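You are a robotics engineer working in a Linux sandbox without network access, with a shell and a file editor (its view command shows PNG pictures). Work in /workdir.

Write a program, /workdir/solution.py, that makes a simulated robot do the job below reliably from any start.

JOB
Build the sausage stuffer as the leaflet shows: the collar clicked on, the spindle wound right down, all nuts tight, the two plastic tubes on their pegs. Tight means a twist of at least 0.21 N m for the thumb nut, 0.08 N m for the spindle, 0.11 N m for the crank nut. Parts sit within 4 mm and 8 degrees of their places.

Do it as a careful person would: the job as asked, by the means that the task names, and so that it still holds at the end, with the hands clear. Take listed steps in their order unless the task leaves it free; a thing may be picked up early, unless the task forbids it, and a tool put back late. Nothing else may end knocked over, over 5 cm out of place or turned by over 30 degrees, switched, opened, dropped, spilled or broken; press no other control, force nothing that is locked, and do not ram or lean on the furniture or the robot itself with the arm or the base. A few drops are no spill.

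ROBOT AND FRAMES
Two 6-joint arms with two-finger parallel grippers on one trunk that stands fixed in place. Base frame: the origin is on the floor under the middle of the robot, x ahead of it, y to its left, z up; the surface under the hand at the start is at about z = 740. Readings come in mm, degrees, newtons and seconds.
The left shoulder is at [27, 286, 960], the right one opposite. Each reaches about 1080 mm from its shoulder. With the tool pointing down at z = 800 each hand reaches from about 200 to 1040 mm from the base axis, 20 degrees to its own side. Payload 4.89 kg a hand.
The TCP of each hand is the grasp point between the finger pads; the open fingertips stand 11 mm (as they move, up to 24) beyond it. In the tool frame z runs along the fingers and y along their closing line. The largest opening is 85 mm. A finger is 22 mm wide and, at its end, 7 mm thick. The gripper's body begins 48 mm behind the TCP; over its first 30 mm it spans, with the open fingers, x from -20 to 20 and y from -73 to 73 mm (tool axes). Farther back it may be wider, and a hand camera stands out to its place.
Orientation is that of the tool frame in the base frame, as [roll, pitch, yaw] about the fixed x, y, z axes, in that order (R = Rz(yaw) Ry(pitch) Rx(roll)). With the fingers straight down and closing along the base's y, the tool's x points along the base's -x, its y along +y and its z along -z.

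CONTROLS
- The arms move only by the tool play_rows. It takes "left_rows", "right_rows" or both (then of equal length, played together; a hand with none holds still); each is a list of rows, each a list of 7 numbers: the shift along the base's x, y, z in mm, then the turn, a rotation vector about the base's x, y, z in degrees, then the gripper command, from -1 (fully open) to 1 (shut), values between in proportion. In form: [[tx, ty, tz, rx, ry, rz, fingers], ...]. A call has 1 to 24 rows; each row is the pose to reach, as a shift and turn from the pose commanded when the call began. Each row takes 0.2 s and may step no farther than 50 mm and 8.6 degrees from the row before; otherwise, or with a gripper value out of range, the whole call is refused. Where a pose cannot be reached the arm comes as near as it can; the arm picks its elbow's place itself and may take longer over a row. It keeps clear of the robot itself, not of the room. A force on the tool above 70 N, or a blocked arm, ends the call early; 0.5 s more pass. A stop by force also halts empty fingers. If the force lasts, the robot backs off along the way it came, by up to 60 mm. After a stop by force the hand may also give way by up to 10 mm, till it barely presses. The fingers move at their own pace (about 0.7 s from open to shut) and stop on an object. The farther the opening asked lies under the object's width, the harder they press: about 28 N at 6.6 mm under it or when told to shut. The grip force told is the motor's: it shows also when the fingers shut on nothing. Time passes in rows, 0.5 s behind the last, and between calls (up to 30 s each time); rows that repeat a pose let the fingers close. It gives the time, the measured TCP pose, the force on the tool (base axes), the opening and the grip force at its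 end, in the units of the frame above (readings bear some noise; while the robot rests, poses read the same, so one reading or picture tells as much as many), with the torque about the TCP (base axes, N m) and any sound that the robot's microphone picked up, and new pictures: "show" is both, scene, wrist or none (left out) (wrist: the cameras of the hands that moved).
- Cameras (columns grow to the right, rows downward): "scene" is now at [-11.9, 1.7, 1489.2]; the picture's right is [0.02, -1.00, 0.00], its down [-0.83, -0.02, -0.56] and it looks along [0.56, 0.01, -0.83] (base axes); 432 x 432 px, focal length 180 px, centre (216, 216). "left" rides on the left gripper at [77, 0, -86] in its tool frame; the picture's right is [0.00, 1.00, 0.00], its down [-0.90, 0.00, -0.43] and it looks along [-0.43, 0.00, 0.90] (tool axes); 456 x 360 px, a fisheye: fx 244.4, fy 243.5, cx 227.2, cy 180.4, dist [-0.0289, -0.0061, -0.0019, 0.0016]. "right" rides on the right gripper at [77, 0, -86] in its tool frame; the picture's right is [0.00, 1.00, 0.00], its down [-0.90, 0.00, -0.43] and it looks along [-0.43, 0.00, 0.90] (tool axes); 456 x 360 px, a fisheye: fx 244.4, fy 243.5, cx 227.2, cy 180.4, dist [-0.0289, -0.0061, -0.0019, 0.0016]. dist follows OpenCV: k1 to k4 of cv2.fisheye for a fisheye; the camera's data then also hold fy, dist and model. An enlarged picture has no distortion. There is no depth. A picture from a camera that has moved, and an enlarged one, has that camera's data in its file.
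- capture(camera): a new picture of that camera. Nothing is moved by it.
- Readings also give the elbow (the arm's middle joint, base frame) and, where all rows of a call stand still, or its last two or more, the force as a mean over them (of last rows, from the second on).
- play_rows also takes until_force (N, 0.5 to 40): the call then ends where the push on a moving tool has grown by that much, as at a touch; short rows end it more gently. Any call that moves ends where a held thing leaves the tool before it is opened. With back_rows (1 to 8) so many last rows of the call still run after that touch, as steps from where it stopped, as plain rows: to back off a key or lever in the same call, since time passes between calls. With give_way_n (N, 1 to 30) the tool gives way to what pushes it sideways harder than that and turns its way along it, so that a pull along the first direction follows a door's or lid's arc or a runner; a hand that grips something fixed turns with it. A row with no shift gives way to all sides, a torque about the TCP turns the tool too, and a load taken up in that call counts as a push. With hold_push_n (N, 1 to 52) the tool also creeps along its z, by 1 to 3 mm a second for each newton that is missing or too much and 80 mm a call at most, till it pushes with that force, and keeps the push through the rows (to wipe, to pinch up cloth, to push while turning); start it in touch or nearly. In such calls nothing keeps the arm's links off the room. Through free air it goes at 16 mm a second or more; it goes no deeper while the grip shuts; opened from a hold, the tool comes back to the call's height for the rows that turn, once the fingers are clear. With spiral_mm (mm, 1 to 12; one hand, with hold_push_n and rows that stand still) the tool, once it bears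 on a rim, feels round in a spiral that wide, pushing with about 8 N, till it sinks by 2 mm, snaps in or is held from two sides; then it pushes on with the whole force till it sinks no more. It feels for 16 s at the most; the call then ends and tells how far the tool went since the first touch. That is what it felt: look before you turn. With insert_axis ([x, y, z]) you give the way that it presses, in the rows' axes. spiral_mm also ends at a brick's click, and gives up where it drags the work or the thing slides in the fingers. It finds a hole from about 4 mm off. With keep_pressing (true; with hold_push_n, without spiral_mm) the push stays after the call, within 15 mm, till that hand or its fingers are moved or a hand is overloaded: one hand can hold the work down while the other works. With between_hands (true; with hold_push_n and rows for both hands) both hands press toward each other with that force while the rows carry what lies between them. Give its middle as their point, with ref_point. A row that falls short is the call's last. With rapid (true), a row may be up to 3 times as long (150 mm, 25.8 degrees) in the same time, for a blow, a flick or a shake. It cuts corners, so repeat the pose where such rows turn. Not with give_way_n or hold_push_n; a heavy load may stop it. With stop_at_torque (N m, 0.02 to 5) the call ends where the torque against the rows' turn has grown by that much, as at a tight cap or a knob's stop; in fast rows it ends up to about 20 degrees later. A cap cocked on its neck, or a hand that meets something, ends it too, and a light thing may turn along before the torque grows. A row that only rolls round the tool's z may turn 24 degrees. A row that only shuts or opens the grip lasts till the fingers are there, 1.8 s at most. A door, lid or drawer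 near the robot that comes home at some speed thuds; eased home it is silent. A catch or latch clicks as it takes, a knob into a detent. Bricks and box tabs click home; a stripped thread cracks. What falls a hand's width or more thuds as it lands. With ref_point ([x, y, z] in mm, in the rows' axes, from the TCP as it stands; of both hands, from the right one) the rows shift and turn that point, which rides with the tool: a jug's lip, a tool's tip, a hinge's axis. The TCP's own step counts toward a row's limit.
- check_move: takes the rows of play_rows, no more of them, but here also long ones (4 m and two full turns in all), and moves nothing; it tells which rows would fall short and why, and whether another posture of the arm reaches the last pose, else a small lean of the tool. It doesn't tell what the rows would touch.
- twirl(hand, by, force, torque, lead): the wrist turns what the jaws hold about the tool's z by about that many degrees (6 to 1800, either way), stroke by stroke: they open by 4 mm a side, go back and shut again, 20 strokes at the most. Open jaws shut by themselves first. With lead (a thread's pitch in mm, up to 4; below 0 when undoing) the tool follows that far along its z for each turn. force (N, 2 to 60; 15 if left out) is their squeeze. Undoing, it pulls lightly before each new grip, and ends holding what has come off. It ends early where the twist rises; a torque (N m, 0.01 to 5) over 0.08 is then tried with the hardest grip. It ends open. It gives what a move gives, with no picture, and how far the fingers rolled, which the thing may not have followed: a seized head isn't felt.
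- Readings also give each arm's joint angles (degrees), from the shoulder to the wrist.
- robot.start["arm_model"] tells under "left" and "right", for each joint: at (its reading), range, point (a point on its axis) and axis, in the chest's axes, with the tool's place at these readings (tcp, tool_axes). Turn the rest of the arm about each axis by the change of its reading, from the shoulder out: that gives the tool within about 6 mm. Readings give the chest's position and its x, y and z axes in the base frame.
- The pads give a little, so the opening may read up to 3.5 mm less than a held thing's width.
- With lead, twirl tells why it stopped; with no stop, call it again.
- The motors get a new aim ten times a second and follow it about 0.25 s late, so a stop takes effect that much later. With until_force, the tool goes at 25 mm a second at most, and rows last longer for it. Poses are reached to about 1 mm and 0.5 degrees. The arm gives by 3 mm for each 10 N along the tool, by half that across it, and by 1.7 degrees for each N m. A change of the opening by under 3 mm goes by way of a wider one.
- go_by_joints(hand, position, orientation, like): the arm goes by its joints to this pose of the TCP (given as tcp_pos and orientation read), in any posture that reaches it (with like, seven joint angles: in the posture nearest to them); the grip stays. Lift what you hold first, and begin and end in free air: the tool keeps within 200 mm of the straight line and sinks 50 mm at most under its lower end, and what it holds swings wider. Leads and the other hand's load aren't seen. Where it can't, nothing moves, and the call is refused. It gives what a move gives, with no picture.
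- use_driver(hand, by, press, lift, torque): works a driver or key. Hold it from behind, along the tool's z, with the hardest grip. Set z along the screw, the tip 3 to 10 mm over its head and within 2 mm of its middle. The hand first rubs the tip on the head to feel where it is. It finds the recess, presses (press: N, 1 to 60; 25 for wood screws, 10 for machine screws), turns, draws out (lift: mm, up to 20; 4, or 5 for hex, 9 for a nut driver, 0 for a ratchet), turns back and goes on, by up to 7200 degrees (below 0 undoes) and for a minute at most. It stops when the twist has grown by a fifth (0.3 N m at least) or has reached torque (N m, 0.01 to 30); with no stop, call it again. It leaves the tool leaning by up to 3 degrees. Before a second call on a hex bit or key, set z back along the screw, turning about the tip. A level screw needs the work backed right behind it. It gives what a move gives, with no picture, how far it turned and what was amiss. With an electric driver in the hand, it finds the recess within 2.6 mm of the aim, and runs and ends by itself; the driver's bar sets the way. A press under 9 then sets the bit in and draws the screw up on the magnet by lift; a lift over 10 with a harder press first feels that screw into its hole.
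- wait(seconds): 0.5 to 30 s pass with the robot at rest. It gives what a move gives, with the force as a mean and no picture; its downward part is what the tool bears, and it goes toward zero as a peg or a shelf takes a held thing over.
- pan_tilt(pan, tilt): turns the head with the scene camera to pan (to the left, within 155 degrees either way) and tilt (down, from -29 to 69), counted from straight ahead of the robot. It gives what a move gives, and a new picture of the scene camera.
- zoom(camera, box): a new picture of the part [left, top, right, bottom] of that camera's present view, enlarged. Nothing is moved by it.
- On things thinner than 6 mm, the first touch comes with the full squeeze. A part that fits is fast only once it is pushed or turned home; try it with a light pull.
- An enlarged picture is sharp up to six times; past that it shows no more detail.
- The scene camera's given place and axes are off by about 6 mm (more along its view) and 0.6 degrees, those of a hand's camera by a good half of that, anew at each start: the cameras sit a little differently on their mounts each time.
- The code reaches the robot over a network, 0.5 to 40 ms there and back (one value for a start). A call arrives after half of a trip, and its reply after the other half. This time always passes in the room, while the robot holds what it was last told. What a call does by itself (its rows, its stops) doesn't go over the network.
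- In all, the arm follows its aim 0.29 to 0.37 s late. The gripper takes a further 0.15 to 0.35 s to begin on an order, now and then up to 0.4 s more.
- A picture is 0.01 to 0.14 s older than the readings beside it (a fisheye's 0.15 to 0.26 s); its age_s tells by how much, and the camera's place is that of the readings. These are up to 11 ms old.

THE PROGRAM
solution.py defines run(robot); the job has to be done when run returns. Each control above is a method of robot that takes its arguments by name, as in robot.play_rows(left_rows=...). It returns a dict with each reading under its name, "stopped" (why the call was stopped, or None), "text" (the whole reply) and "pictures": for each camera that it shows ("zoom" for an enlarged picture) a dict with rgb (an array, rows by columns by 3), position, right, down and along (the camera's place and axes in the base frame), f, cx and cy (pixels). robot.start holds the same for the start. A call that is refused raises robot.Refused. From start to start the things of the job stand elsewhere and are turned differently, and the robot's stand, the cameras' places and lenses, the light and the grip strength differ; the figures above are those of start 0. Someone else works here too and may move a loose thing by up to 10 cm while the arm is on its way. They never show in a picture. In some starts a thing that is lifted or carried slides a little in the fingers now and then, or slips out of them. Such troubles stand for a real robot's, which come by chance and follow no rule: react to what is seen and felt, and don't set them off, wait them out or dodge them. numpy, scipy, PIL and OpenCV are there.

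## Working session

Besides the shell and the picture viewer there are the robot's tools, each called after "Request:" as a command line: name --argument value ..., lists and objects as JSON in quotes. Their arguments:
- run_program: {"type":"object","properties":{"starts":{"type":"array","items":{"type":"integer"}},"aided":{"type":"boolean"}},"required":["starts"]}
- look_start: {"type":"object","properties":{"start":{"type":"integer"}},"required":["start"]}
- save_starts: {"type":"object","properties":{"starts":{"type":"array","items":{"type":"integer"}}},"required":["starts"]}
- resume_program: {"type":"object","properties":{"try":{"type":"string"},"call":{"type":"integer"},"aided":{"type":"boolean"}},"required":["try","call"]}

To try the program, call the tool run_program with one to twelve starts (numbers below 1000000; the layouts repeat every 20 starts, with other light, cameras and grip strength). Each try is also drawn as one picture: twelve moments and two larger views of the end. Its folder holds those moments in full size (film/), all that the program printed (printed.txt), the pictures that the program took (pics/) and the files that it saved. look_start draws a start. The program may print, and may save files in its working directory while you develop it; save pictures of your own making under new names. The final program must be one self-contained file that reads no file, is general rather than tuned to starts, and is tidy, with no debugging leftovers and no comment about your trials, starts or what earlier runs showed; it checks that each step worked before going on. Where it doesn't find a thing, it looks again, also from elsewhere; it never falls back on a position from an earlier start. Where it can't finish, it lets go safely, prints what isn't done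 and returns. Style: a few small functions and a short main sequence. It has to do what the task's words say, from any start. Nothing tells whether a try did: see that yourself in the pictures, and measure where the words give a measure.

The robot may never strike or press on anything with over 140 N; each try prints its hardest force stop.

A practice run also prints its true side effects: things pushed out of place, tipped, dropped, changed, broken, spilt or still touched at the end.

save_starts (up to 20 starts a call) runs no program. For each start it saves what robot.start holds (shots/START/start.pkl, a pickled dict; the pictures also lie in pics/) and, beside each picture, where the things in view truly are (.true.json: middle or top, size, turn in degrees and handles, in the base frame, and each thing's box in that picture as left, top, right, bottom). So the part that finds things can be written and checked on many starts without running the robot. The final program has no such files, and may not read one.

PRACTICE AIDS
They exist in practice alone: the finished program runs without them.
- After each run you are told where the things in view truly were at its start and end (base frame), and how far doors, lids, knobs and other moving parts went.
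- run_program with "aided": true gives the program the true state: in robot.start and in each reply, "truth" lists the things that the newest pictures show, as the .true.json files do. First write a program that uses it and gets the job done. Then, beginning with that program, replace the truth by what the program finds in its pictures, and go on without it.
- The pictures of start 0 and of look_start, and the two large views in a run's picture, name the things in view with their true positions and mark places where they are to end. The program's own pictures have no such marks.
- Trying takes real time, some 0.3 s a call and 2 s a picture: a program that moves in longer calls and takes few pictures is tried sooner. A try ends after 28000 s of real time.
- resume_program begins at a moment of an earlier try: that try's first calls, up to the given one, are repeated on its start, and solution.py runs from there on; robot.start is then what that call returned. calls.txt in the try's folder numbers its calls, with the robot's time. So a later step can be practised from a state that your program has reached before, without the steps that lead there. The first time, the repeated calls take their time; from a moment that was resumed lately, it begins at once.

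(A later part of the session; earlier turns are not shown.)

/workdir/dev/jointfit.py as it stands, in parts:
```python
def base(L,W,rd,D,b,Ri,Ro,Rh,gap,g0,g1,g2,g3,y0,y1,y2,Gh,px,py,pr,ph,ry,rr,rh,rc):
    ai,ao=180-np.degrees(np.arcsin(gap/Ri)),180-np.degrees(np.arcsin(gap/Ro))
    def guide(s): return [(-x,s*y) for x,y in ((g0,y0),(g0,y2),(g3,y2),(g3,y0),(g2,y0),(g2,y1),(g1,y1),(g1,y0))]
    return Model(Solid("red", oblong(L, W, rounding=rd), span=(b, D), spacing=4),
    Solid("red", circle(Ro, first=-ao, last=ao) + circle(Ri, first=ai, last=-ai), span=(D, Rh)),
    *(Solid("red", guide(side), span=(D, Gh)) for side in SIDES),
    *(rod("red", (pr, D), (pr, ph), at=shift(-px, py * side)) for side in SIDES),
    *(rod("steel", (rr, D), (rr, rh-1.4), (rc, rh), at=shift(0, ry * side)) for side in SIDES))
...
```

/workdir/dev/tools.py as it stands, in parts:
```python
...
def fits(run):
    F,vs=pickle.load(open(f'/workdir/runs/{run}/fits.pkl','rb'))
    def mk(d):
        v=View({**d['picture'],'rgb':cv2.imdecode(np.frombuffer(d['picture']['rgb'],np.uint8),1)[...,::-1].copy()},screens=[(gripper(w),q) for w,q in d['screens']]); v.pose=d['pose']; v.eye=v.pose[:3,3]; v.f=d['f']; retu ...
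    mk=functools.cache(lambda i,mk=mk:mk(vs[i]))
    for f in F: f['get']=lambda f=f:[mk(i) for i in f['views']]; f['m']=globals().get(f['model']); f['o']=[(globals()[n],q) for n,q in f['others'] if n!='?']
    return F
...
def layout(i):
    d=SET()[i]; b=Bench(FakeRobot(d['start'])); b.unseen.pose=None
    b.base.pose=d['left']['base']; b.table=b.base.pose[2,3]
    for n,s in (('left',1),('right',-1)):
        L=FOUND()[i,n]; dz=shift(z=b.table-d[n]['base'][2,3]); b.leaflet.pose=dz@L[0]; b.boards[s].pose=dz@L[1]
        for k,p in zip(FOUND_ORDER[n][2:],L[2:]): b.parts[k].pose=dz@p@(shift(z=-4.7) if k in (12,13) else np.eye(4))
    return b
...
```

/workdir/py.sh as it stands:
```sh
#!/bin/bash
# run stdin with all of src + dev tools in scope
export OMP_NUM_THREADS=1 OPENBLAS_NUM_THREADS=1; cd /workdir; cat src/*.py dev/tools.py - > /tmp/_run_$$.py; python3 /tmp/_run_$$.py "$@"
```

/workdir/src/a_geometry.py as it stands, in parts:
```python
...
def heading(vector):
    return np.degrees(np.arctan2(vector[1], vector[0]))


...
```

```bash
cd /workdir && for s in 200 207 208 211 212 213 214; do echo "== $s"; awk '/===== 14/{p=1} /===== 15/{p=0} p' runs/025_start$s/log.txt | grep -E "check_load|place |until_force|fed to|spiral|twirl|TROUBLE|stop_at|done" | cut -c1-210 | head -24; done
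```

```text
== 200
 597 1235.8     9r [ -2.1  -1.1 -34.    0.7  -0.8   1.8] r {'until_force': 4.0} -> [ 471.  -437.2  834. ] F [-0.7 -0.2  0.3] w 42.8 0.1  
 603 1243.5 fit#178 check_load SPINDLE sup 0.35 moved [-1.2  0.   0.8  0.2 -0.5 -0.2] at [439.7 -39.9 917.5] tilt 0.6
 603 1243.5 fit#179 check_load SPINDLE sup 0.21 moved [ 0.5  0.6 -0.4 -0.   0.5 -1.5] at [457.  -41.1 922. ] tilt 9.5
 603 1243.5 fit#180 check_load SPINDLE sup 0.26 moved [ 0.9 -0.2 -0.  -0.2  1.5 -1. ] at [441.6 -40.3 920.4] tilt 1.5
 603 1243.5 fit#181 check_load SPINDLE sup 0.26 moved [-2.5  0.8  0.8 -0.4 -3.8  1.5] at [430.2 -38.1 920.9] tilt 6.3
 603 1243.5 fit#182 check_load SPINDLE sup 0.20 moved [ 1.6  0.  -0.  -0.   0.3  0.6] at [455.8 -41.6 916.6] tilt 9.7
 603 1243.5 fit#183 check_load SPINDLE sup 0.30 moved [ 2.  -0.1  0.1  0.   0.   1.4] at [440.6 -40.1 915.3] tilt 0.1
 603 1243.5 fit#184 check_load SPINDLE sup 0.22 moved [ 1.4  0.6  0.7 -0.1  1.4  0. ] at [426.2 -38.  916.1] tilt 11.4
 603 1243.5 fit#185 check_load SPINDLE sup 0.24 moved [ 2.  -0.1 -0.7 -0.3  0.2  1.3] at [455.4 -41.6 912.2] tilt 9.8
 603 1243.5 fit#186 check_load SPINDLE sup 0.29 moved [ 0.1 -0.3 -0.   0.3  0.4  0.1] at [442.4 -40.5 910.4] tilt 0.5
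 603 1243.5 fit#187 check_load SPINDLE sup 0.24 moved [ 0.2  0.7  0.1 -0.3  1.5 -0.7] at [427.5 -38.  911.6] tilt 11.5
 603 1243.5 fit#188 check_load SPINDLE sup 0.26 moved [ 0.2 -0.3  0.3 -0.  -0.7  1.2] at [453.3 -41.6 921.3] tilt 10.7
 603 1243.5 fit#189 check_load SPINDLE sup 0.32 moved [-0.3  0.1  0.3 -0.1 -1.   0.1] at [438.9 -39.7 920. ] tilt 1.0
 603 1243.5 fit#190 check_load SPINDLE sup 0.21 moved [-0.7  0.3 -0.2 -0.2 -0.9  0.5] at [424.4 -38.  921.9] tilt 9.1
 603 1243.5 fit#191 check_load SPINDLE sup 0.22 moved [ 4.1 -0.7 -0.2  0.5  1.9  0.2] at [449.3 -41.6 916.7] tilt 8.1
 603 1243.5 fit#192 check_load SPINDLE sup 0.33 moved [-1.7 -0.1 -0.8  0.3 -0.5  0.3] at [440.3 -40.  916.1] tilt 0.6
 603 1243.5 fit#193 check_load SPINDLE sup 0.25 moved [-0.8  0.4  1.2 -0.   1.5 -0.6] at [424.5 -37.9 915.6] tilt 11.5
 603 1243.5 fit#194 check_load SPINDLE sup 0.19 moved [ 0.4 -0.3 -0.4 -0.   1.   1.1] at [453.  -41.6 912. ] tilt 9.0
 603 1243.5 fit#195 check_load SPINDLE sup 0.20 moved [-3.8 -0.2 -0.3  0.2 -3.  -0.2] at [442.3 -40.4 910.6] tilt 3.0
 603 1243.5 fit#196 check_load SPINDLE sup 0.16 moved [-2.1  0.4 -0.1 -0.3 -3.  -0.6] at [425.8 -38.1 911.8] tilt 7.0
 603 1243.5 fit#197 check_load SPINDLE sup 0.37 moved [ 3.3 -0.6 -0.6  0.4  2.   0.2] at [446.2 -41.2 922.1] tilt 8.0
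 603 1243.5 fit#198 check_load SPINDLE sup 0.31 moved [-3.   0.2  0.5 -0.2 -0.8 -0.1] at [437.6 -39.5 919.8] tilt 0.8
 603 1243.5 fit#199 check_load SPINDLE sup 0.22 moved [ 0.5  0.   0.8 -0.   2.1 -0.5] at [419.2 -37.7 920.9] tilt 12.2
 603 1243.5 fit#200 check_load SPINDLE sup 0.23 moved [ 0.9 -0.7 -0.2  0.4  0.3  0.6] at [448.5 -41.6 916.7] tilt 9.7
== 207
 904 1914.0     11r [ -1.    0.6 -34.5  -0.2   0.   14.7] r {'until_force': 4.0} -> [ 500.3 -406.4  827.2] F [-0.7 -0.4 -0.2] w 43.3 0.0  
 910 1922.2 fit#268 check_load SPINDLE sup 0.42 moved [-1.2  0.5  0.2 -0.4  0.1 -1.3] at [579.   18.8 916.4] tilt 0.9
 910 1922.2 fit#269 check_load SPINDLE sup 0.27 moved [ 0.7 -0.9 -0.7  0.4  0.7  0.1] at [596.3  17.4 920.6] tilt 8.9
 910 1922.2 fit#270 check_load SPINDLE sup 0.31 moved [ 0.4  0.2  0.3 -0.3 -0.2 -1.2] at [581.4  18.5 918.3] tilt 0.7
 910 1922.2 fit#271 check_load SPINDLE sup 0.31 moved [ 2.4 -0.1 -0.7  0.  -0.   0.3] at [564.2  18.3 920.6] tilt 10.4
 910 1922.2 fit#272 check_load SPINDLE sup 0.36 moved [ 2.2 -0.7 -0.7  0.4  0.2 -0.7] at [594.7  17.6 915.6] tilt 9.4
 910 1922.2 fit#273 check_load SPINDLE sup 0.44 moved [ 1.9  0.4 -0.8 -0.3  0.5 -2. ] at [579.9  18.7 914.4] tilt 1.2
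 910 1922.2 fit#274 check_load SPINDLE sup 0.25 moved [ 0.3  0.5  0.6 -0.4  0.7 -0. ] at [566.3  18.8 914.3] tilt 11.1
 910 1922.2 fit#275 check_load SPINDLE sup 0.30 moved [ 2.4 -0.7 -1.   0.2  0.9  0.4] at [594.5  17.6 910.9] tilt 8.7
 910 1922.2 fit#276 check_load SPINDLE sup 0.38 moved [-0.4  0.4 -0.5 -0.6  0.3  1.5] at [582.1  18.8 909.1] tilt 1.3
 910 1922.2 fit#277 check_load SPINDLE sup 0.31 moved [-1.   1.1 -0.3 -0.7  1.5  1.5] at [567.6  19.4 910.2] tilt 12.0
 910 1922.2 fit#278 check_load SPINDLE sup 0.36 moved [ 2.5 -0.4 -0.   0.1  1.1 -0.3] at [590.5  17.9 920. ] tilt 8.5
 910 1922.2 fit#279 check_load SPINDLE sup 0.43 moved [-0.3  0.5 -0.2 -0.4 -0.4  0.5] at [578.1  18.8 918.8] tilt 0.8
 910 1922.2 fit#280 check_load SPINDLE sup 0.32 moved [-1.6 -0.1 -0.6  0.1 -0.7  0.5] at [564.2  18.2 920.5] tilt 9.7
 910 1922.2 fit#281 check_load SPINDLE sup 0.38 moved [ 3.5 -0.2 -0.6 -0.3  1.6  1.6] at [589.5  18.1 915.5] tilt 8.0
 910 1922.2 fit#282 check_load SPINDLE sup 0.39 moved [-2.1  0.4 -1.  -0.4  0.1 -0.2] at [579.8  18.7 914.5] tilt 0.9
 910 1922.2 fit#283 check_load SPINDLE sup 0.29 moved [-1.5 -0.1 -1.2 -0.  -0.2  0.5] at [564.   18.3 916.1] tilt 10.2
 910 1922.2 fit#284 check_load SPINDLE sup 0.29 moved [ 0.8 -0.4 -0.6  0.  -0.3  1. ] at [592.1  17.9 910.5] tilt 9.9
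 910 1922.2 fit#285 check_load SPINDLE sup 0.28 moved [ 3.2  0.9 -0.8 -0.7  0.1 -0.7] at [574.5  19.3 909.4] tilt 1.3
 910 1922.2 fit#286 check_load SPINDLE sup 0.23 moved [ 1.2  0.2 -0.9 -0.3 -0.6  0.2] at [561.3  18.6 910.8] tilt 9.8
 910 1922.2 fit#287 check_load SPINDLE sup 0.43 moved [ 2.4  0.  -0.9 -0.1  1.4 -0.3] at [586.6  18.3 920.9] tilt 8.3
 910 1922.2 fit#288 check_load SPINDLE sup 0.41 moved [ 2.9  0.9 -0.1 -0.8  3.7 -0.3] at [570.8  19.3 918.7] tilt 4.3
 910 1922.2 fit#289 check_load SPINDLE sup 0.29 moved [ 0.2 -0.1  0.7 -0.   2.4  0.5] at [558.4  18.3 919.3] tilt 12.8
 910 1922.2 fit#290 check_load SPINDLE sup 0.35 moved [ 0.  -0.1 -0.7  0.  -0.3 -0.9] at [588.9  18.2 915.6] tilt 9.9
== 208
== 211
 589 1368.9     11r [  1.2   0.  -34.    0.2  -0.2  19.2] r {'until_force': 4.0} -> [ 680.6 -560.4  834.9] F [-0.4 -0.3 -0.5] w 43.3 0.2  
 595 1376.7 fit#178 check_load SPINDLE sup 0.42 moved [-0.8  1.  -0.2 -0.7 -0.3 -1.4] at [ 642.2 -181.4  920.2] tilt 0.9
 595 1376.7 fit#179 check_load SPINDLE sup 0.22 moved [ 1.4 -0.7 -0.6  0.1  1.9  0.9] at [ 659.2 -180.9  923.9] tilt 8.3
 595 1376.7 fit#180 check_load SPINDLE sup 0.23 moved [-0.4  0.5 -0.5 -0.3  1.3  0.2] at [ 645.8 -181.4  922.6] tilt 1.2
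 595 1376.7 fit#181 check_load SPINDLE sup 0.34 moved [ 0.1 -0.6  1.   0.3 -1.3 -2.5] at [ 630.5 -184.6  922.4] tilt 8.5
 595 1376.7 fit#182 check_load SPINDLE sup 0.32 moved [ 1.7 -0.7 -0.1  0.9 -0.4 -1.5] at [ 659.  -180.9  918.5] tilt 10.6
 595 1376.7 fit#183 check_load SPINDLE sup 0.39 moved [ 2.   0.9 -0.2 -0.5  0.5 -1.5] at [ 643.4 -181.3  917.3] tilt 0.7
 595 1376.7 fit#184 check_load SPINDLE sup 0.32 moved [-1.1 -0.7 -0.4  0.3 -1.  -2.1] at [ 631.7 -184.5  918.9] tilt 8.8
 595 1376.7 fit#185 check_load SPINDLE sup 0.29 moved [ 2.  -0.7 -0.6  0.6  1.4  0.3] at [ 658.7 -180.9  913.9] tilt 8.9
 595 1376.7 fit#186 check_load SPINDLE sup 0.35 moved [ 0.1  0.8 -0.5 -0.6  1.1 -1. ] at [ 645.3 -181.2  912.6] tilt 1.1
 595 1376.7 fit#187 check_load SPINDLE sup 0.30 moved [-2.9 -0.6  0.   0.  -0.5 -1.6] at [ 633.4 -184.1  913.5] tilt 9.3
 595 1376.7 fit#188 check_load SPINDLE sup 0.37 moved [ 1.4 -0.3  0.3  0.7  0.1 -2. ] at [ 655.2 -181.   923.1] tilt 10.1
 595 1376.7 fit#189 check_load SPINDLE sup 0.43 moved [ 0.   1.1 -0.4 -0.6 -0.8 -2.2] at [ 641.3 -181.4  922.5] tilt 1.2
 595 1376.7 fit#190 check_load SPINDLE sup 0.32 moved [-3.7 -0.6  0.3  0.3 -2.5 -2.3] at [ 630.3 -184.6  923.2] tilt 7.3
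 595 1376.7 fit#191 check_load SPINDLE sup 0.35 moved [ 3.1 -0.1 -0.8  0.3  0.8 -1.1] at [ 653.6 -181.   919.2] tilt 9.4
 595 1376.7 fit#192 check_load SPINDLE sup 0.38 moved [-1.6  1.  -1.5 -0.6 -0.7 -0.8] at [ 643.  -181.3  918.5] tilt 1.2
 595 1376.7 fit#193 check_load SPINDLE sup 0.32 moved [ 0.6  0.2 -0.7 -0.4  1.1 -2.1] at [ 625.9 -184.3  919.2] tilt 10.9
 595 1376.7 fit#194 check_load SPINDLE sup 0.27 moved [ 0.5 -0.3 -0.9  0.1 -0.1  0.1] at [ 656.1 -180.9  914.3] tilt 10.3
 595 1376.7 fit#195 check_load SPINDLE sup 0.26 moved [-0.5  1.2  0.4 -0.7 -1.4 -1.6] at [ 641.9 -181.2  911.6] tilt 1.8
 595 1376.7 fit#196 check_load SPINDLE sup 0.28 moved [ 0.5 -0.1 -0.4 -0.2 -1.8 -2.1] at [ 626.1 -184.6  913.9] tilt 8.0
 595 1376.7 fit#197 check_load SPINDLE sup 0.45 moved [ 3.1  0.3 -0.6  0.1  2.  -1. ] at [ 649.5 -181.2  923.9] tilt 8.2
 595 1376.7 fit#198 check_load SPINDLE sup 0.44 moved [-4.1  1.1  0.  -0.6 -1.5 -2.1] at [ 641.5 -181.4  922. ] tilt 1.8
 595 1376.7 fit#199 check_load SPINDLE sup 0.31 moved [-0.5  0.1  0.2 -0.3  1.5 -1.9] at [ 623.  -184.9  923.2] tilt 11.2
 595 1376.7 fit#200 check_load SPINDLE sup 0.34 moved [ 1.   0.2 -0.7  0.3  0.  -1.8] at [ 651.6 -181.   919. ] tilt 10.2
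== 212
 534 1219.0     11r [  0.1   0.1 -35.    0.    0.2  18.8] r {'until_force': 4.0} -> [ 552.9 -460.7  834.2] F [-0.3  0.2  0.6] w 43.1 0.0  
 540 1227.0 fit#170 check_load SPINDLE sup 0.39 moved [-1.   0.7 -1.2 -0.3 -0.9 -2.5] at [484.4 -75.6 918.3] tilt 1.2
 540 1227.0 fit#171 check_load SPINDLE sup 0.21 moved [ 2.2 -0.1 -0.7  0.2  2.4  0.6] at [499.2 -70.  921.2] tilt 7.9
 540 1227.0 fit#172 check_load SPINDLE sup 0.26 moved [ 3.7  0.7 -0.6 -0.2  3.9 -0.1] at [483.8 -75.9 919.8] tilt 3.6
 540 1227.0 fit#173 check_load SPINDLE sup 0.32 moved [-1.5  0.1  0.9 -0.1 -2.9 -1.8] at [474.9 -80.5 919.7] tilt 6.8
 540 1227.0 fit#174 check_load SPINDLE sup 0.31 moved [ 2.4 -0.1 -1.3  0.5 -0.1 -1.5] at [499.1 -70.  916.7] tilt 10.4
 540 1227.0 fit#175 check_load SPINDLE sup 0.39 moved [ 1.6  0.8 -0.4 -0.4  0.2 -1.7] at [485.6 -75.  914.6] tilt 0.4
 540 1227.0 fit#176 check_load SPINDLE sup 0.31 moved [-2.7  0.2 -0.3 -0.2 -1.9 -1. ] at [476.  -79.9 915.9] tilt 7.8
 540 1227.0 fit#177 check_load SPINDLE sup 0.29 moved [ 1.9 -0.1 -0.4 -0.1  1.8  1.5] at [499.5 -69.7 910.8] tilt 8.5
 540 1227.0 fit#178 check_load SPINDLE sup 0.35 moved [-0.1  0.8 -1.2 -0.4  0.6  1.4] at [487.2 -74.3 910.4] tilt 0.5
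 540 1227.0 fit#179 check_load SPINDLE sup 0.31 moved [0.9 0.1 0.7 0.6 2.6 2.7] at [472.7 -81.4 909.9] tilt 12.3
 540 1227.0 fit#180 check_load SPINDLE sup 0.34 moved [ 1.2 -0.1  0.5  0.2  0.3 -1.1] at [496.5 -71.1 919.9] tilt 10.0
 540 1227.0 fit#181 check_load SPINDLE sup 0.43 moved [-0.5  0.6 -0.6 -0.3 -1.1 -1.5] at [483.9 -75.9 919.8] tilt 1.4
 540 1227.0 fit#182 check_load SPINDLE sup 0.25 moved [ 0.2 -0.2  0.1  0.   0.8 -1.7] at [469.9 -83.  920.4] tilt 10.5
 540 1227.0 fit#183 check_load SPINDLE sup 0.33 moved [ 2.3  0.2 -0.2 -0.   0.8 -1.3] at [495.4 -71.3 915.6] tilt 9.5
 540 1227.0 fit#184 check_load SPINDLE sup 0.37 moved [-2.2  0.8 -1.  -0.5 -0.4 -2. ] at [485.5 -75.1 915.2] tilt 0.9
 540 1227.0 fit#185 check_load SPINDLE sup 0.27 moved [-1.4  0.4 -0.1 -0.4 -0.1 -0.7] at [471.1 -81.8 915.7] tilt 9.6
 540 1227.0 fit#186 check_load SPINDLE sup 0.29 moved [ 0.2  0.1 -0.7 -0.4 -0.   0.3] at [497.4 -70.5 911.1] tilt 10.3
 540 1227.0 fit#187 check_load SPINDLE sup 0.27 moved [ 0.5  0.5 -0.3 -0.3 -1.5 -0.1] at [483.1 -76.4 909.5] tilt 1.8
 540 1227.0 fit#188 check_load SPINDLE sup 0.22 moved [ 0.1 -0.5 -0.6  0.3 -1.8  0.2] at [470.  -83.3 911.1] tilt 7.9
 540 1227.0 fit#189 check_load SPINDLE sup 0.41 moved [ 3.   0.3 -0.9  0.1  2.1 -1.5] at [491.1 -73.1 921.3] tilt 8.2
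 540 1227.0 fit#190 check_load SPINDLE sup 0.42 moved [-2.1  0.4 -0.1 -0.1  0.2 -2.2] at [481.8 -77.1 919.3] tilt 0.1
 540 1227.0 fit#191 check_load SPINDLE sup 0.28 moved [-0.9 -0.1 -0.  -0.2  1.  -1.8] at [467.1 -84.1 920.5] tilt 10.7
 540 1227.0 fit#192 check_load SPINDLE sup 0.28 moved [ 0.2  0.2 -0.3 -0.2  0.1 -0.2] at [493.7 -72.1 915.7] tilt 10.2
== 213
 783 1620.6     10r [  0.4  -0.2 -36.3  -0.3   0.1   0.1] r {'until_force': 4.0} -> [ 424.5 -387.1  833.1] F [ 0.2  0.  -0.1] w 42.6 0.1  
 789 1628.5 fit#297 check_load SPINDLE sup 0.32 moved [ 0.8  0.4  0.8 -0.2 -0.3 -0.4] at [498.4 -32.9 914.9] tilt 0.5
 789 1628.5 fit#298 check_load SPINDLE sup 0.15 moved [-0.4 -0.8  0.4  0.4 -0.5  0.7] at [518.5 -34.3 918.6] tilt 10.6
 789 1628.5 fit#299 check_load SPINDLE sup 0.21 moved [-0.5  0.4 -0.1 -0.   0.9 -0.6] at [503.7 -33.  917.9] tilt 0.8
 789 1628.5 fit#300 check_load SPINDLE sup 0.21 moved [-2.  -0.4  0.4  0.4  0.6 -1.3] at [490.3 -33.7 918.8] tilt 10.5
 789 1628.5 fit#301 check_load SPINDLE sup 0.17 moved [-0.4 -0.3  0.4 -0.2  0.1  0.1] at [518.5 -33.8 913.5] tilt 10.0
 789 1628.5 fit#302 check_load SPINDLE sup 0.28 moved [ 1.2  0.5  0.3 -0.5 -1.6  0.1] at [502.1 -32.9 912.5] tilt 1.8
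 789 1628.5 fit#303 check_load SPINDLE sup 0.22 moved [1.6 0.1 1.2 0.  0.6 0.4] at [486.7 -33.2 913. ] tilt 10.5
 789 1628.5 fit#304 check_load SPINDLE sup 0.22 moved [ 0.1 -0.2 -0.  -0.2 -0.4  0.3] at [518.  -33.7 909. ] tilt 10.5
 789 1628.5 fit#305 check_load SPINDLE sup 0.38 moved [ 2.3  0.5 -0.6 -0.2  0.9  0.4] at [500.9 -32.9 908.4] tilt 0.9
 789 1628.5 fit#306 check_load SPINDLE sup 0.25 moved [ 0.3 -0.3  0.2  0.3 -0.   0.4] at [488.1 -33.6 909. ] tilt 9.9
 789 1628.5 fit#307 check_load SPINDLE sup 0.15 moved [-0.6 -0.2  0.7  0.1  0.7 -0.2] at [514.7 -33.7 918.3] tilt 9.4
 789 1628.5 fit#308 check_load SPINDLE sup 0.29 moved [ 2.   0.6 -0.1 -0.7 -0.6 -0.9] at [497.3 -32.8 917.8] tilt 1.1
 789 1628.5 fit#309 check_load SPINDLE sup 0.18 moved [-0.4  0.1  0.5 -0.3 -0.6  0.8] at [484.7 -33.1 918.7] tilt 9.4
 789 1628.5 fit#310 check_load SPINDLE sup 0.24 moved [ 1.4 -0.  -0.1 -0.   0.7 -0.3] at [512.8 -33.5 914. ] tilt 9.4
 789 1628.5 fit#311 check_load SPINDLE sup 0.35 moved [-0.5  0.5  1.4 -0.3  0.2 -0.7] at [499.8 -32.9 911.3] tilt 0.5
 789 1628.5 fit#312 check_load SPINDLE sup 0.20 moved [-1.9 -0.1  0.1 -0.1 -0.9  1.4] at [486.2 -33.3 914.1] tilt 9.0
 789 1628.5 fit#313 check_load SPINDLE sup 0.28 moved [ 2.8  0.2 -0.6 -0.1  1.6 -1.1] at [511.4 -33.2 909.5] tilt 8.5
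 789 1628.5 fit#314 check_load SPINDLE sup 0.36 moved [-1.7  0.5 -0.6 -0.2  0.3  0.3] at [501.  -32.9 908.4] tilt 0.4
 789 1628.5 fit#315 check_load SPINDLE sup 0.25 moved [-1.8 -0.5  0.3  0.2  0.2 -0.5] at [486.2 -33.8 908.9] tilt 10.1
 789 1628.5 fit#316 check_load SPINDLE sup 0.26 moved [ 0.9  0.2  0.2 -0.1 -0.2 -1.8] at [509.2 -33.2 918.7] tilt 10.3
 789 1628.5 fit#317 check_load SPINDLE sup 0.32 moved [-2.5  0.4  1.  -0.3 -1.5 -1.1] at [497.8 -32.9 916.7] tilt 1.7
 789 1628.5 fit#318 check_load SPINDLE sup 0.21 moved [-1.3 -0.1  0.3 -0.  -0.2 -0.5] at [481.6 -33.3 918.9] tilt 9.7
 789 1628.5 fit#319 check_load SPINDLE sup 0.31 moved [ 0.8  0.3  0.4 -0.1  0.9 -0.3] at [509.4 -33.1 913.6] tilt 9.2
== 214
 528 1173.4     11r [  0.4  -0.3 -35.6  -0.1  -0.2  11.1] r {'until_force': 4.0} -> [ 666.2 -672.1  827.2] F [-0.3 -0.4  0.1] w 42.8 0.1  
 534 1182.9 fit#166 check_load SPINDLE sup 0.44 moved [-0.2 -0.1 -0.7 -0.6 -0.4  1.4] at [ 567.  -162.5  918.9] tilt 0.7
 534 1182.9 fit#167 check_load SPINDLE sup 0.24 moved [-0.7  0.7 -0.8 -0.9 -0.1 -0.7] at [ 586.7 -162.1  922.2] tilt 9.9
 534 1182.9 fit#168 check_load SPINDLE sup 0.27 moved [-0.2 -0.6 -0.4 -0.2  0.9  0.7] at [ 571.1 -163.1  920.6] tilt 1.1
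 534 1182.9 fit#169 check_load SPINDLE sup 0.33 moved [-0.6 -0.8  0.6 -0.  -2.3  0.4] at [ 556.3 -163.1  921. ] tilt 7.9
 534 1182.9 fit#170 check_load SPINDLE sup 0.24 moved [-0.1  0.2 -1.2 -0.8 -0.9  0.4] at [ 586.1 -162.5  917.6] tilt 10.7
 534 1182.9 fit#171 check_load SPINDLE sup 0.39 moved [ 2.3 -0.1  0.6 -0.6  0.4  1.5] at [ 568.6 -162.6  914.6] tilt 0.9
 534 1182.9 fit#172 check_load SPINDLE sup 0.33 moved [-2.2 -0.7  0.2 -0.  -1.7  0.9] at [ 557.9 -163.   916.4] tilt 8.5
 534 1182.9 fit#173 check_load SPINDLE sup 0.25 moved [-0.  -0.1 -0.6 -0.8 -0.2  0.5] at [ 586.  -162.8  912.1] tilt 10.1
 534 1182.9 fit#174 check_load SPINDLE sup 0.38 moved [ 1.3 -0.2 -2.  -0.5  0.8  1.6] at [ 569.6 -162.7  912.2] tilt 1.2
 534 1182.9 fit#175 check_load SPINDLE sup 0.26 moved [ 2.  -0.3  0.7 -0.1  2.8 -0.7] at [ 553.7 -162.6  910.9] tilt 13.0
 534 1182.9 fit#176 check_load SPINDLE sup 0.35 moved [ 0.5 -0.2 -0.2 -0.6 -0.8  0.7] at [ 581.5 -162.9  921.6] tilt 10.7
 534 1182.9 fit#177 check_load SPINDLE sup 0.46 moved [ 0.3 -0.1  0.  -0.6 -0.6  0.3] at [ 566.5 -162.5  920.2] tilt 0.8
 534 1182.9 fit#178 check_load SPINDLE sup 0.29 moved [ 1.2  0.1 -0.1 -0.6  1.4  1.1] at [ 550.5 -162.1  921.7] tilt 11.6
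 534 1182.9 fit#179 check_load SPINDLE sup 0.28 moved [ 0.9 -0.6  0.1 -0.4  0.4  1.4] at [ 581.1 -163.3  916.3] tilt 9.4
 534 1182.9 fit#180 check_load SPINDLE sup 0.38 moved [-1.6 -0.1  0.2 -0.5  0.2  1.6] at [ 568.4 -162.6  915. ] tilt 0.7
 534 1182.9 fit#181 check_load SPINDLE sup 0.30 moved [-0.2 -0.2 -0.6 -0.2  0.2  1.9] at [ 551.9 -162.4  917.3] tilt 10.4
 534 1182.9 fit#182 check_load SPINDLE sup 0.27 moved [ 1.3 -0.4 -1.7 -0.2  0.9 -0.3] at [ 580.7 -163.   913.2] tilt 8.9
 534 1182.9 fit#183 check_load SPINDLE sup 0.29 moved [-3.2 -0.2 -1.1 -0.4 -2.7  0.3] at [ 570.  -162.7  911.3] tilt 2.5
 534 1182.9 fit#184 check_load SPINDLE sup 0.22 moved [-0.8 -0.5  0.1 -0.2 -2.5  0.2] at [ 552.5 -162.7  911.5] tilt 7.7
 534 1182.9 fit#185 check_load SPINDLE sup 0.38 moved [ 2.1 -0.8 -0.9 -0.   1.1 -0.4] at [ 575.9 -163.4  922.4] tilt 8.7
 534 1182.9 fit#186 check_load SPINDLE sup 0.44 moved [-3.8 -0.1  0.1 -0.6 -1.2 -0.1] at [ 566.6 -162.5  920.1] tilt 1.3
 534 1182.9 fit#187 check_load SPINDLE sup 0.33 moved [-0.2  0.2  0.3 -0.8  1.3  0.2] at [ 548.  -161.9  921.3] tilt 11.5
 534 1182.9 fit#188 check_load SPINDLE sup 0.36 moved [ 1.4 -0.8 -0.7  0.1  1.7 -0.7] at [ 576.6 -163.4  917.2] tilt 8.1
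```

```bash
cd /workdir && for s in 200 211 212 213 214; do echo "== $s"; awk '/===== 14/{p=1} /===== 15/{p=0} p' runs/025_start$s/log.txt | grep -vE "fit#" | grep -E "place |until_force|fed to|spiral|twirl|TROUBLE|stop_at|done" | sed -E "s/\{[^}]*\}//; s/STOP the push on the tool grew/STOP/" | cut -c12-130 | tail -n +2 | head -9; done
```

```text
== 200
 place [439.3 -39.  853. ] final lean 1 misfit 0.1 0.2
     4r [ 0.   0.  -4.9  0.   0.   0. ] r  -> [440.5 -39.7 987. ] F [ 2.9  0.2 -2.2] w 29.3 35.6 STOP stopped in row 4 
 fed to 46.8
     17r [   0.     0.     0.    -0.3    3.4 -324.7] r  -> [439.7 -38.7 980.2] F [-1.   3.5  1. ] w 28.7 41.0  
     twirl r  -> [439.6 -39.3 968.1] F [ 0.1 -0.2 -0.8] w 43.9 0.0  left_mean force: [-0.08, 0.04, 0.09] right_mean for
     twirl r  -> [438.9 -39.1 957. ] F [ 0.8  1.2 -0.3] w 43.8 0.0  left_mean force: [-0.02, 0.05, 0.05] right_mean for
     twirl r  -> [438.9 -39.1 944.7] F [-0.4 -0.4 -1.2] w 43.8 0.1  left_mean force: [0.04, -0.13, -0.06] right_mean fo
     twirl r  -> [439.4 -38.9 943.1] F [ 0.6  1.1 -0.6] w 44.1 0.1 STOP the twist at the wrist rose to the torque asked
 done spindle [ 0.5 -0.6  0.6] tilt 0.5 168s cpu 7
== 211
 place [ 640.4 -183.6  852.8] final lean 1 misfit 0.2 0.1
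     4r [ 0.   0.  -4.9  0.   0.   0. ] r  -> [ 641.  -183.8  987.8] F [0.5 0.6 0. ] w 29.1 19.8 STOP stopped in row 4 
 fed to 47.8
     17r [   0.     0.     0.     0.1   -5.1 -324.6] r  -> [ 640.3 -184.   979.6] F [-0.6 -2.7 -1.9] w 28.9 19.1  
     twirl r  -> [ 640.4 -184.5  967.3] F [ 0.7 -0.6 -0.2] w 44.5 0.1  left_mean force: [-0.04, -0.14, -0.24] right_mea
     twirl r  -> [ 640.7 -184.2  956.1] F [-0.3 -1.1 -0.4] w 43.8 0.1  left_mean force: [0.22, -0.06, 0.04] right_mean 
     twirl r  -> [ 640.  -184.2  943.7] F [-0.8  0.6  0.3] w 44.1 0.1  left_mean force: [0.09, 0.01, 0.25] right_mean f
     twirl r  -> [ 640.6 -183.8  942.3] F [ 0.2 -0.4  0.3] w 44.1 0.0 STOP the twist at the wrist rose to the torque as
 done spindle [-2.1  1.5  0.1] tilt 1.6 173s cpu 7
== 212
 place [483.2 -76.8 852.7] final lean 1 misfit 0.4 0.1
     3r [ 0.   0.  -4.1  0.   0.   0. ] r  -> [483.8 -76.4 986.8] F [-0.3  0.1 -3.8] w 29.6 31.4 STOP stopped in row 3 
 fed to 48.3
     17r [   0.     0.     0.    -3.9   -4.1 -324.3] r  -> [484.1 -76.  978.6] F [1.4 2.7 0.8] w 29.3 30.2  
     twirl r  -> [482.9 -76.8 968.2] F [-0.7  0.4  0.1] w 43.8 0.1  left_mean force: [-0.04, 0.05, 0.02] right_mean for
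     twirl r  -> [482.7 -76.9 955.7] F [ 0.4  0.  -0.2] w 43.8 0.1  left_mean force: [0.06, 0.0, 0.09] right_mean force
     twirl r  -> [483.3 -76.8 944.4] F [ 0.2 -0.6 -0.3] w 43.8 0.1  left_mean force: [0.23, 0.22, 0.03] right_mean forc
     twirl r  -> [483.1 -76.9 942.6] F [ 1.1  0.4 -1.1] w 43.8 0.1 STOP the twist at the wrist rose to the torque asked
 done spindle [ 0.3  0.5 -0.2] tilt 0.6 170s cpu 8
== 213
 place [500.  -33.5 852.2] final lean 0 misfit 1.3 0.5
     4r [ 0.   0.  -5.3  0.   0.   0. ] r  -> [502.7 -33.  990.5] F [ 0.8 -0.2  0.3] w 29.0 23.6 STOP stopped in row 3 
     2r [0. 0. 0. 0. 0. 0.] r  -> [502.4 -33.  990.9] F [-1.8 -2.6  6.6] w 29.0 23.6  left_mean force: [0.01, -0.05, 0.
     4r [ 0.   0.  -5.6  0.   0.   0. ] r  -> [502.1 -33.1 991. ] F [ 0.3 -1.1  0.3] w 29.0 23.3 STOP stopped in row 3 
     2r [0. 0. 0. 0. 0. 0.] r  -> [502.2 -33.1 991.1] F [-1.3 -1.3  4.5] w 29.0 23.4  left_mean force: [0.0, -0.03, -0.
     4r [ 0.   0.  -5.8  0.   0.   0. ] r  -> [502.1 -33.1 991.1] F [ 0.2 -0.3  1.6] w 29.0 23.7 STOP stopped in row 3 
     2r [0. 0. 0. 0. 0. 0.] r  -> [502.1 -32.6 990. ] F [-0.5 -2.6  4.6] w 29.0 24.2  left_mean force: [-0.01, 0.02, 0.
 TROUBLE feed it does not go in
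 place [500.  -33.5 852.2] final lean 1 misfit 0.2 0.2
== 214
 place [ 566.2 -163.3  852. ] final lean 1 misfit 0.4 0.2
     4r [ 0.  0. -5.  0.  0.  0.] r  -> [ 565.8 -162.4  987.7] F [-0.1  1.3 -2.2] w 29.6 40.9 STOP stopped in row 3 (ri
 fed to 49.3
     17r [   0.     0.     0.    -2.5   -4.4 -324. ] r  -> [ 567.3 -161.6  981. ] F [ 3.9  4.  -0.9] w 28.7 38.7  
     twirl r  -> [ 565.8 -162.2  969.4] F [ 0.1 -0.4 -0.6] w 43.7 0.0  left_mean force: [-0.01, 0.12, 0.0] right_mean f
     twirl r  -> [ 566.  -162.5  959.1] F [-0.4  0.  -0.8] w 42.4 0.1  left_mean force: [-0.01, -0.04, -0.09] right_mea
     twirl r  -> [ 565.6 -162.9  945.7] F [ 0.9  0.3 -0.5] w 43.7 0.1  left_mean force: [-0.01, 0.12, -0.12] right_mean
     twirl r  -> [ 566.1 -162.5  944.9] F [-0.7  0.4 -0.4] w 42.6 0.0 STOP the twist at the wrist rose to the torque as
 done spindle [-0.2  1.3 -0.6] tilt 1.0 181s cpu 8
```

```bash
cd /workdir && awk '/===== 14/{p=1} /===== 15/{p=0} p' runs/025_start213/log.txt | grep -vE "fit#.*check_load" | grep -E "place |until_force|fed to|spiral|twirl|TROUBLE|stop_at|done|grip cost|take|hold_push" | sed -E "s/\{[^}]*\}//; s/STOP the push on the tool grew/STOP/; s/left_mean force.*right_mean force: \[[^]]*\]//" | cut -c12-260 | tail -n +11 | head -60
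```

```text
     4r [ 0.   0.  -5.8  0.   0.   0. ] r  -> [502.1 -33.1 991.1] F [ 0.2 -0.3  1.6] w 29.0 23.7 STOP stopped in row 3 (right hand): the force on the tool changed by as much as was asked; the commanded pose now lies on the row's line, as far along a
     2r [0. 0. 0. 0. 0. 0.] r  -> [502.1 -32.6 990. ] F [-0.5 -2.6  4.6] w 29.0 24.2   the right tool went since the first touch: [0.0, 0.7, -1.1]
 TROUBLE feed it does not go in
 place [500.  -33.5 852.2] final lean 1 misfit 0.2 0.2
     4r [ 0.   0.  -5.8  0.   0.   0. ] r  -> [502.  -33.9 990.1] F [-2.9  0.3 -2.3] w 29.0 24.0 STOP stopped in row 3 (right hand): the force on the tool changed by as much as was asked; the commanded pose now lies on the row's line, as far along a
     2r [0. 0. 0. 0. 0. 0.] r  -> [501.7 -34.1 989.9] F [0.  0.  0.4] w 29.0 23.9 STOP stopped in row 2 (right hand): it sank and bears again, or is held from two sides; the commanded pose is now the measured one  the right tool went since the first
     4r [ 0.   0.  -4.6  0.   0.   0. ] r  -> [501.7 -34.1 989.9] F [0.  1.1 0.3] w 29.0 23.9 STOP stopped in row 4 (right hand): the force on the tool changed by as much as was asked; the commanded pose now lies on the row's line, as far along as t
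     2r [0. 0. 0. 0. 0. 0.] r  -> [501.3 -33.9 989.9] F [ 0.1 -0.3 -2.1] w 29.0 23.6 STOP stopped in row 2 (right hand): it sank and bears again, or is held from two sides; the commanded pose is now the measured one  the right tool went since the fi
     4r [ 0.   0.  -4.5  0.   0.   0. ] r  -> [501.3 -33.9 989.9] F [-0.4  0.7  0.2] w 29.0 24.0 STOP stopped in row 4 (right hand): the force on the tool changed by as much as was asked; the commanded pose now lies on the row's line, as far along a
     2r [0. 0. 0. 0. 0. 0.] r  -> [501.1 -34.1 989.7] F [1.2 1.  0.6] w 29.0 24.1 STOP stopped in row 2 (right hand): it sank and bears again, or is held from two sides; the commanded pose is now the measured one  the right tool went since the first
 TROUBLE feed it does not go in
 place [567.7 206.3 748.2] ASIDE 13 lean 0 misfit 0.4 0.2
     6r [ 0.  0. -8.  0.  0.  0.] r  -> [569.  205.7 837.2] F [-0.5 -0.3  0. ] w 29.0 24.1 STOP stopped in row 6 (right hand): the force on the tool changed by as much as was asked; the commanded pose now lies on the row's line, as far along as the 
 fed to 2.5
 > take spindle
 grip cost 0.0 lean 0 open 43 back 35 room 12 left
 fit#384 take SPINDLE sup 0.68 moved [-0.1  0.   0.  -0.  -0.1 -0. ] at [565.8 204.8 748.9] tilt 0.2
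 fit#385 take SPINDLE sup 0.48 moved [ -0.1   0.1   0.2  -0.1  -0.  -11. ] at [565.8 204.9 749.1] tilt 0.2
     11r [  0.    0.8 -33.7  -0.   -0.  -10.7] l  -> [565.2 204.4 836. ] F [ 1.4  0.2 -0.4] w 42.7 0.1  
 place [500.  -33.5 852.2] final lean 1 misfit 0.4 0.6
     4r [ 0.   0.  -5.2  0.   0.   0. ] l  -> [499.3 -33.9 989.1] F [ 0.5  0.2 -0.1] w 29.2 24.4 STOP stopped in row 4 (left hand): the force on the tool changed by as much as was asked; the commanded pose now lies on the row's line, as far along as
     2r [0. 0. 0. 0. 0. 0.] l  -> [499.1 -33.8 989.2] F [-1.   1.7  5.7] w 29.2 24.0   the left tool went since the first touch: [-0.2, 0.0, 0.2]
     3r [ 0.   0.  -4.2  0.   0.   0. ] l  -> [499.  -33.9 989.3] F [-0.2 -0.6  0.5] w 29.2 24.1 STOP stopped in row 3 (left hand): the force on the tool changed by as much as was asked; the commanded pose now lies on the row's line, as far along as
     2r [0. 0. 0. 0. 0. 0.] l  -> [499.  -33.8 990.1] F [1.8 0.4 5.8] w 28.6 23.9   the left tool went since the first touch: [-0.5, 0.1, 0.8]
     4r [ 0.   0.  -5.1  0.   0.   0. ] l  -> [499.2 -34.  990.1] F [-0.6 -0.3  0.1] w 28.6 23.3 STOP stopped in row 3 (left hand): the force on the tool changed by as much as was asked; the commanded pose now lies on the row's line, as far along as
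     2r [0. 0. 0. 0. 0. 0.] l  -> [497.8 -34.6 990.6] F [5.6 0.4 6.1] w 28.6 23.6   the left tool went since the first touch: [-1.2, -0.4, 0.2]
 TROUBLE feed it does not go in
 place [500.  -33.5 852.2] final lean 1 misfit 1.5 0.7
     5r [ 0.  0. -6.  0.  0.  0.] l  -> [500.1 -34.1 990.6] F [-0.6  1.5  0.2] w 28.6 23.3 STOP stopped in row 3 (left hand): the force on the tool changed by as much as was asked; the commanded pose now lies on the row's line, as far along as the t
     2r [0. 0. 0. 0. 0. 0.] l  -> [499.9 -33.8 990.5] F [ 1.5 -1.  -1.3] w 28.6 23.7 STOP stopped in row 2 (left hand): it sank and bears again, or is held from two sides; the commanded pose is now the measured one  the left tool went since the firs
     4r [ 0.   0.  -5.7  0.   0.   0. ] l  -> [500.  -33.8 990.5] F [ 0.8 -0.2  0.5] w 28.6 23.8 STOP stopped in row 4 (left hand): the force on the tool changed by as much as was asked; the commanded pose now lies on the row's line, as far along as
     2r [0. 0. 0. 0. 0. 0.] l  -> [499.8 -33.7 990.3] F [-0.2 -0.5 -2.7] w 28.6 23.5 STOP stopped in row 2 (left hand): it sank and bears again, or is held from two sides; the commanded pose is now the measured one  the left tool went since the firs
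     4r [ 0.   0.  -5.5  0.   0.   0. ] l  -> [499.9 -33.7 990.3] F [-0.3 -0.5 -0.3] w 28.6 23.9 STOP stopped in row 3 (left hand): the force on the tool changed by as much as was asked; the commanded pose now lies on the row's line, as far along as
     2r [0. 0. 0. 0. 0. 0.] l  -> [499.9 -34.  990.3] F [0.7 0.5 0.3] w 28.6 23.6 STOP stopped in row 2 (left hand): it sank and bears again, or is held from two sides; the commanded pose is now the measured one  the left tool went since the first t
 TROUBLE feed it does not go in
 place [567.7 206.3 748.2] ASIDE 13 lean 2 misfit 0.5 0.2
     6r [ 0.   0.  -8.9  0.   0.   0. ] l  -> [569.  206.4 837.7] F [-1.2  0.4  0. ] w 28.6 23.5 STOP stopped in row 6 (left hand): the force on the tool changed by as much as was asked; the commanded pose now lies on the row's line, as far along as
 fed to 3.8
 > take spindle
 grip cost 0.0 lean 0 open 43 back 35 room 12 left
 fit#474 take SPINDLE sup 0.56 moved [-0.2  0.   0.  -0.   0.1  0. ] at [567.6 205.9 748.7] tilt 0.2
 fit#475 take SPINDLE sup 0.38 moved [-0.3  0.2  0.3  0.3  0.3  9.2] at [567.5 206.1 749. ] tilt 0.4
     11r [ -1.    0.2 -32.8   0.    0.1   9.1] l  -> [566.9 207.  836.7] F [0.8 0.3 0.2] w 43.1 0.1  
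 place [500.  -33.5 852.2] final lean 0 misfit 0.5 0.2
     4r [ 0.   0.  -4.7  0.   0.   0. ] l  -> [499.9 -34.3 989.3] F [-0.5 -0.5 -0.5] w 29.2 23.3 STOP stopped in row 3 (left hand): the force on the tool changed by as much as was asked; the commanded pose now lies on the row's line, as far along as
 fed to 49.5
     7r [  0.    0.    0.   -0.7  -0.9 123.9] l  -> [500.6 -33.4 991.4] F [-1.4  3.2  2. ] w 28.9 23.4  
     4r [  0.    0.    0.   -0.1   0.3 -77.4] l  -> [500.9 -34.3 988.6] F [-0.4 -0.8 -1.3] w 28.9 28.1  
     twirl l  -> [499.7 -33.8 975.3] F [-0.1  0.5 -0.1] w 44.0 0.1   fingers rolled: 360.0 strokes: 4
     twirl l  -> [500.3 -33.7 964.6] F [-0.3  0.3  0.1] w 44.0 0.1   fingers rolled: 360.0 strokes: 4
     twirl l  -> [500.2 -33.6 953.3] F [0.4 0.  0.3] w 44.0 0.0   fingers rolled: 360.0 strokes: 4
     twirl l  -> [500.1 -34.  944. ] F [-0.2 -0.1  0.3] w 44.0 0.0 STOP the twist at the wrist rose to the torque asked for  fingers rolled: 266.0 strokes: 4
 done spindle [-0.7 -0.7  0.5] tilt 0.5 450s cpu 26
```

```bash
cd /workdir && ./py.sh <<'EOF'
for i in range(20):
    b=layout(i); print(i,'base',b.base.pose[:2,3].round(0),round(heading(b.base.pose[:,0])),'R',b.boards[-1].pose[:2,3].round(0),round(heading(b.boards[-1].pose[:,0]),1),'L',b.boards[1].pose[:2,3].round(0),round(heading(b.boards[1].pose[:,0]),1),'leaf',b.leaflet.pose[:2,3].round(0),round(heading(b.leaflet.pose[:,0]),1))
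EOF
for s in 200 207 211 212 213 214; do echo "== $s"; grep -E "fit#.* measure CRANK " runs/025_start$s/log.txt | tail -n 3 | cut -c12-150; done
```

```text
0 base [439. -38.] -6 R [ 434. -302.] -0.2 L [431. 238.] 1.4 leaf [639. -31.] -6.7
1 base [ 664. -136.] 3 R [ 634. -403.] -0.3 L [619. 137.] 2.7 leaf [ 832. -219.] 4.5
2 base [500. -26.] 1 R [ 484. -304.] 0.2 L [484. 246.] -0.1 leaf [704. -97.] 10.7
3 base [ 679. -180.] 0 R [ 634. -454.] -0.1 L [622. 102.] -4.8 leaf [ 828. -185.] -2.1
4 base [ 531. -129.] 0 R [ 486. -403.] 0.1 L [486. 143.] -0.1 leaf [ 687. -121.] -2.4
5 base [591. -26.] 0 R [ 584. -305.] -0.0 L [585. 245.] 0.6 leaf [774. -59.] 1.6
6 base [507. -64.] 1 R [ 486. -355.] 0.1 L [481. 194.] 0.6 leaf [ 705. -143.] -3.9
7 base [579.  19.] 0 R [ 534. -255.] -0.2 L [534. 295.] -0.2 leaf [742. -37.] -1.8
8 base [530.  21.] 0 R [ 484. -253.] 0.1 L [484. 311.] -1.4 leaf [708. -16.] 0.1
9 base [562. -17.] -4 R [ 536. -304.] 0.1 L [525. 250.] 2.2 leaf [737. -25.] -0.3
10 base [555. -97.] -2 R [ 535. -355.] 0.2 L [535. 194.] -0.3 leaf [745. -97.] 5.8
11 base [ 638. -184.] 8 R [ 633. -454.] 0.5 L [626.  99.] -2.2 leaf [ 840. -182.] -4.6
12 base [483. -77.] 174 R [ 534. -355.] 0.0 L [525. 195.] -2.7 leaf [762. -79.] -5.7
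13 base [499. -36.] -1 R [ 485. -306.] 0.1 L [466. 234.] -3.9 leaf [684. -57.] -3.5
14 base [ 565. -163.] -2 R [ 534. -454.] 0.0 L [534.  96.] -0.2 leaf [ 724. -171.] -2.2
15 base [ 568. -138.] -1 R [ 534. -403.] 0.3 L [534. 147.] -0.3 leaf [ 726. -215.] 2.8
16 base [517. -66.] 4 R [ 486. -353.] 0.0 L [485. 204.] -0.2 leaf [ 710. -126.] 8.3
17 base [521.  29.] 2 R [ 484. -255.] 0.2 L [483. 295.] 0.2 leaf [709. -10.] 3.7
18 base [ 669. -137.] 0 R [ 625. -405.] 1.4 L [619. 144.] -1.1 leaf [ 840. -162.] -4.4
19 base [463. -78.] 0 R [ 434. -353.] -0.1 L [434. 197.] -0.1 leaf [656. -71.] -2.5
== 200
 fit#291 measure CRANK sup 0.93 moved [ 4.5 -1.6 -0.9 -5.2  1.9  0.9] at [ 361.9 -119.1  741.2] tilt 80.8
 fit#293 measure CRANK sup 0.00 moved [0. 0. 0. 0. 0. 0.] at [412.5 -92.5 736.3] tilt 73.4
 fit#294 measure CRANK sup 0.00 moved [0. 0. 0. 0. 0. 0.] at [425.2 -75.7 751.7] tilt 71.8
== 207
 fit#373 measure CRANK sup 0.35 moved [ 0.3  0.  -1.8 -0.2 -2.9 -2.1] at [579.5  19.7 930.1] tilt 2.9
 fit#374 measure CRANK sup 0.32 moved [ 0.5 -0.8  2.9 -1.2 -2.7 -2.9] at [579.7  18.8 938.8] tilt 3.0
 fit#375 measure CRANK sup 0.52 moved [ 0.4  0.3 -2.2 -6.2  1.2 -3.1] at [579.7  20.2 927.9] tilt 1.9
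== 211
 fit#320 measure CRANK sup 0.69 moved [ 1.1 -0.1 -3.9 -0.4  0.4 -2.7] at [ 640.4 -183.2  927.9] tilt 0.6
 fit#321 measure CRANK sup 0.25 moved [ 1.6  0.9 -3.2  3.3 -6.9  0.9] at [ 640.9 -182.2  932.6] tilt 7.6
 fit#322 measure CRANK sup 0.61 moved [ 0.7 -0.2 -2.4 -8.9 -1.2 -3. ] at [ 640.3 -183.4  928. ] tilt 1.3
== 212
 fit#289 measure CRANK sup 0.56 moved [-0.5 -0.6 -3.  -0.3  0.4 -3.4] at [482.5 -77.3 928.7] tilt 0.5
 fit#290 measure CRANK sup 0.55 moved [-0.6 -0.2 -7.4  0.2  0.6 -3.3] at [482.5 -76.9 928.3] tilt 0.6
 fit#291 measure CRANK sup 0.36 moved [-1.  -0.3 -1.   2.1  0.6 -5.1] at [482.5 -77.2 929.9] tilt 7.8
== 213
 fit#518 measure CRANK sup 0.51 moved [ 0.3  0.6 -1.1  4.6  5.8 -1.9] at [499.9 -33.3 930.1] tilt 7.4
 fit#519 measure CRANK sup 0.25 moved [ 0.7  0.3 -5.1  2.5  1.1 -0.3] at [500.4 -33.5 930. ] tilt 2.7
 fit#520 measure CRANK sup 0.54 moved [ 0.4  1.5  1.5  5.2  5.3 -2.1] at [500.  -32.3 928.7] tilt 7.4
== 214
 fit#275 measure CRANK sup 0.39 moved [ 0.5 -0.4 -4.5 -1.2 -2.2 -2.1] at [ 566.7 -163.2  926.5] tilt 2.5
 fit#276 measure CRANK sup 0.29 moved [ 0.2  0.   2.8  1.6 -1.9 -2. ] at [ 566.4 -162.8  937.9] tilt 2.5
 fit#277 measure CRANK sup 0.34 moved [ 0.4 -0.6 -4.1 -4.7  2.2 -2.1] at [ 566.1 -163.2  925.8] tilt 5.1
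```

```bash
cd /workdir && ./py.sh <<'EOF'
import collections
D=collections.defaultdict(list)
for s in (200,207,208,209,210,211,212,213,214,218):
    F=fits(f'025_start{s}')
    groups=collections.defaultdict(list)
    for k,f in enumerate(F):
        if f['caller'] in('measure','<listcomp>') and len(f['views'])>=1 and 'axes' not in f['kw']: groups[f['model'],tuple(f['views'])].append((f['support'],k,f['pose']))
    base=[f for f in F if f['model']=='BASE']
    for (m,v),L in groups.items():
        sup,k,p=max(L,key=lambda e:e[0]); D[m].append((round(sup,2),s,k))
for m,L in D.items():
    L.sort(); print(m,len(L),'median',L[len(L)//2][0],'low:',' '.join(f'{a:.2f}@{s}#{k}' for a,s,k in L if a<0.47))
EOF
```

```text
BARREL 28 median 0.62 low: 0.45@208#161
STEEL_TUBE 32 median 0.57 low: 0.17@213#146 0.18@213#149 0.19@210#35 0.28@209#36 0.38@218#33 0.39@213#106
FORK 19 median 0.71 low: 0.45@207#77
PISTON 20 median 0.56 low: 0.06@200#51
SEAL 55 median 0.65 low: 0.00@207#116 0.00@207#149 0.00@207#152 0.12@207#131 0.16@207#142 0.17@207#156 0.22@207#108 0.28@207#146 0.29@207#135 0.29@207#139 0.30@207#101 0.32@207#163 0.36@207#133 0.37@207#162 0.38@207#111 0.38@207#120 0.41@207#123 0.43@207#128 0.43@207#159 0.44@207#125
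PLATE 16 median 0.61 low: 
COLLAR 17 median 0.7 low: 
SPACER 50 median 0.73 low: 0.15@218#130 0.16@218#143 0.17@218#136 0.19@218#133 0.23@218#139 0.29@218#142 0.33@209#204 0.34@209#180 0.36@209#175 0.37@209#196 0.38@209#186 0.39@209#224 0.40@209#207 0.40@209#221 0.44@209#193 0.44@209#213 0.44@209#217 0.45@209#200 0.45@209#210
BRIDGE 15 median 0.72 low: 
WASHER 29 median 0.76 low: 
THUMB_NUT 30 median 0.68 low: 
SPINDLE 16 median 0.46 low: 0.33@200#174 0.39@200#207 0.41@214#162 0.44@218#242 0.45@207#264 0.45@211#211 0.45@212#198 0.46@207#297 0.46@211#174 0.46@212#165 0.46@213#293 0.46@213#382 0.46@213#510 0.46@214#199
CRANK 25 median 0.62 low: 0.00@200#293 0.29@200#287
CRANK_NUT 27 median 0.63 low: 0.25@211#274
WHITE_TUBE 17 median 0.55 low: 0.11@218#274 0.12@218#277 0.43@200#274
BLACK_TUBE 39 median 0.62 low: 
```

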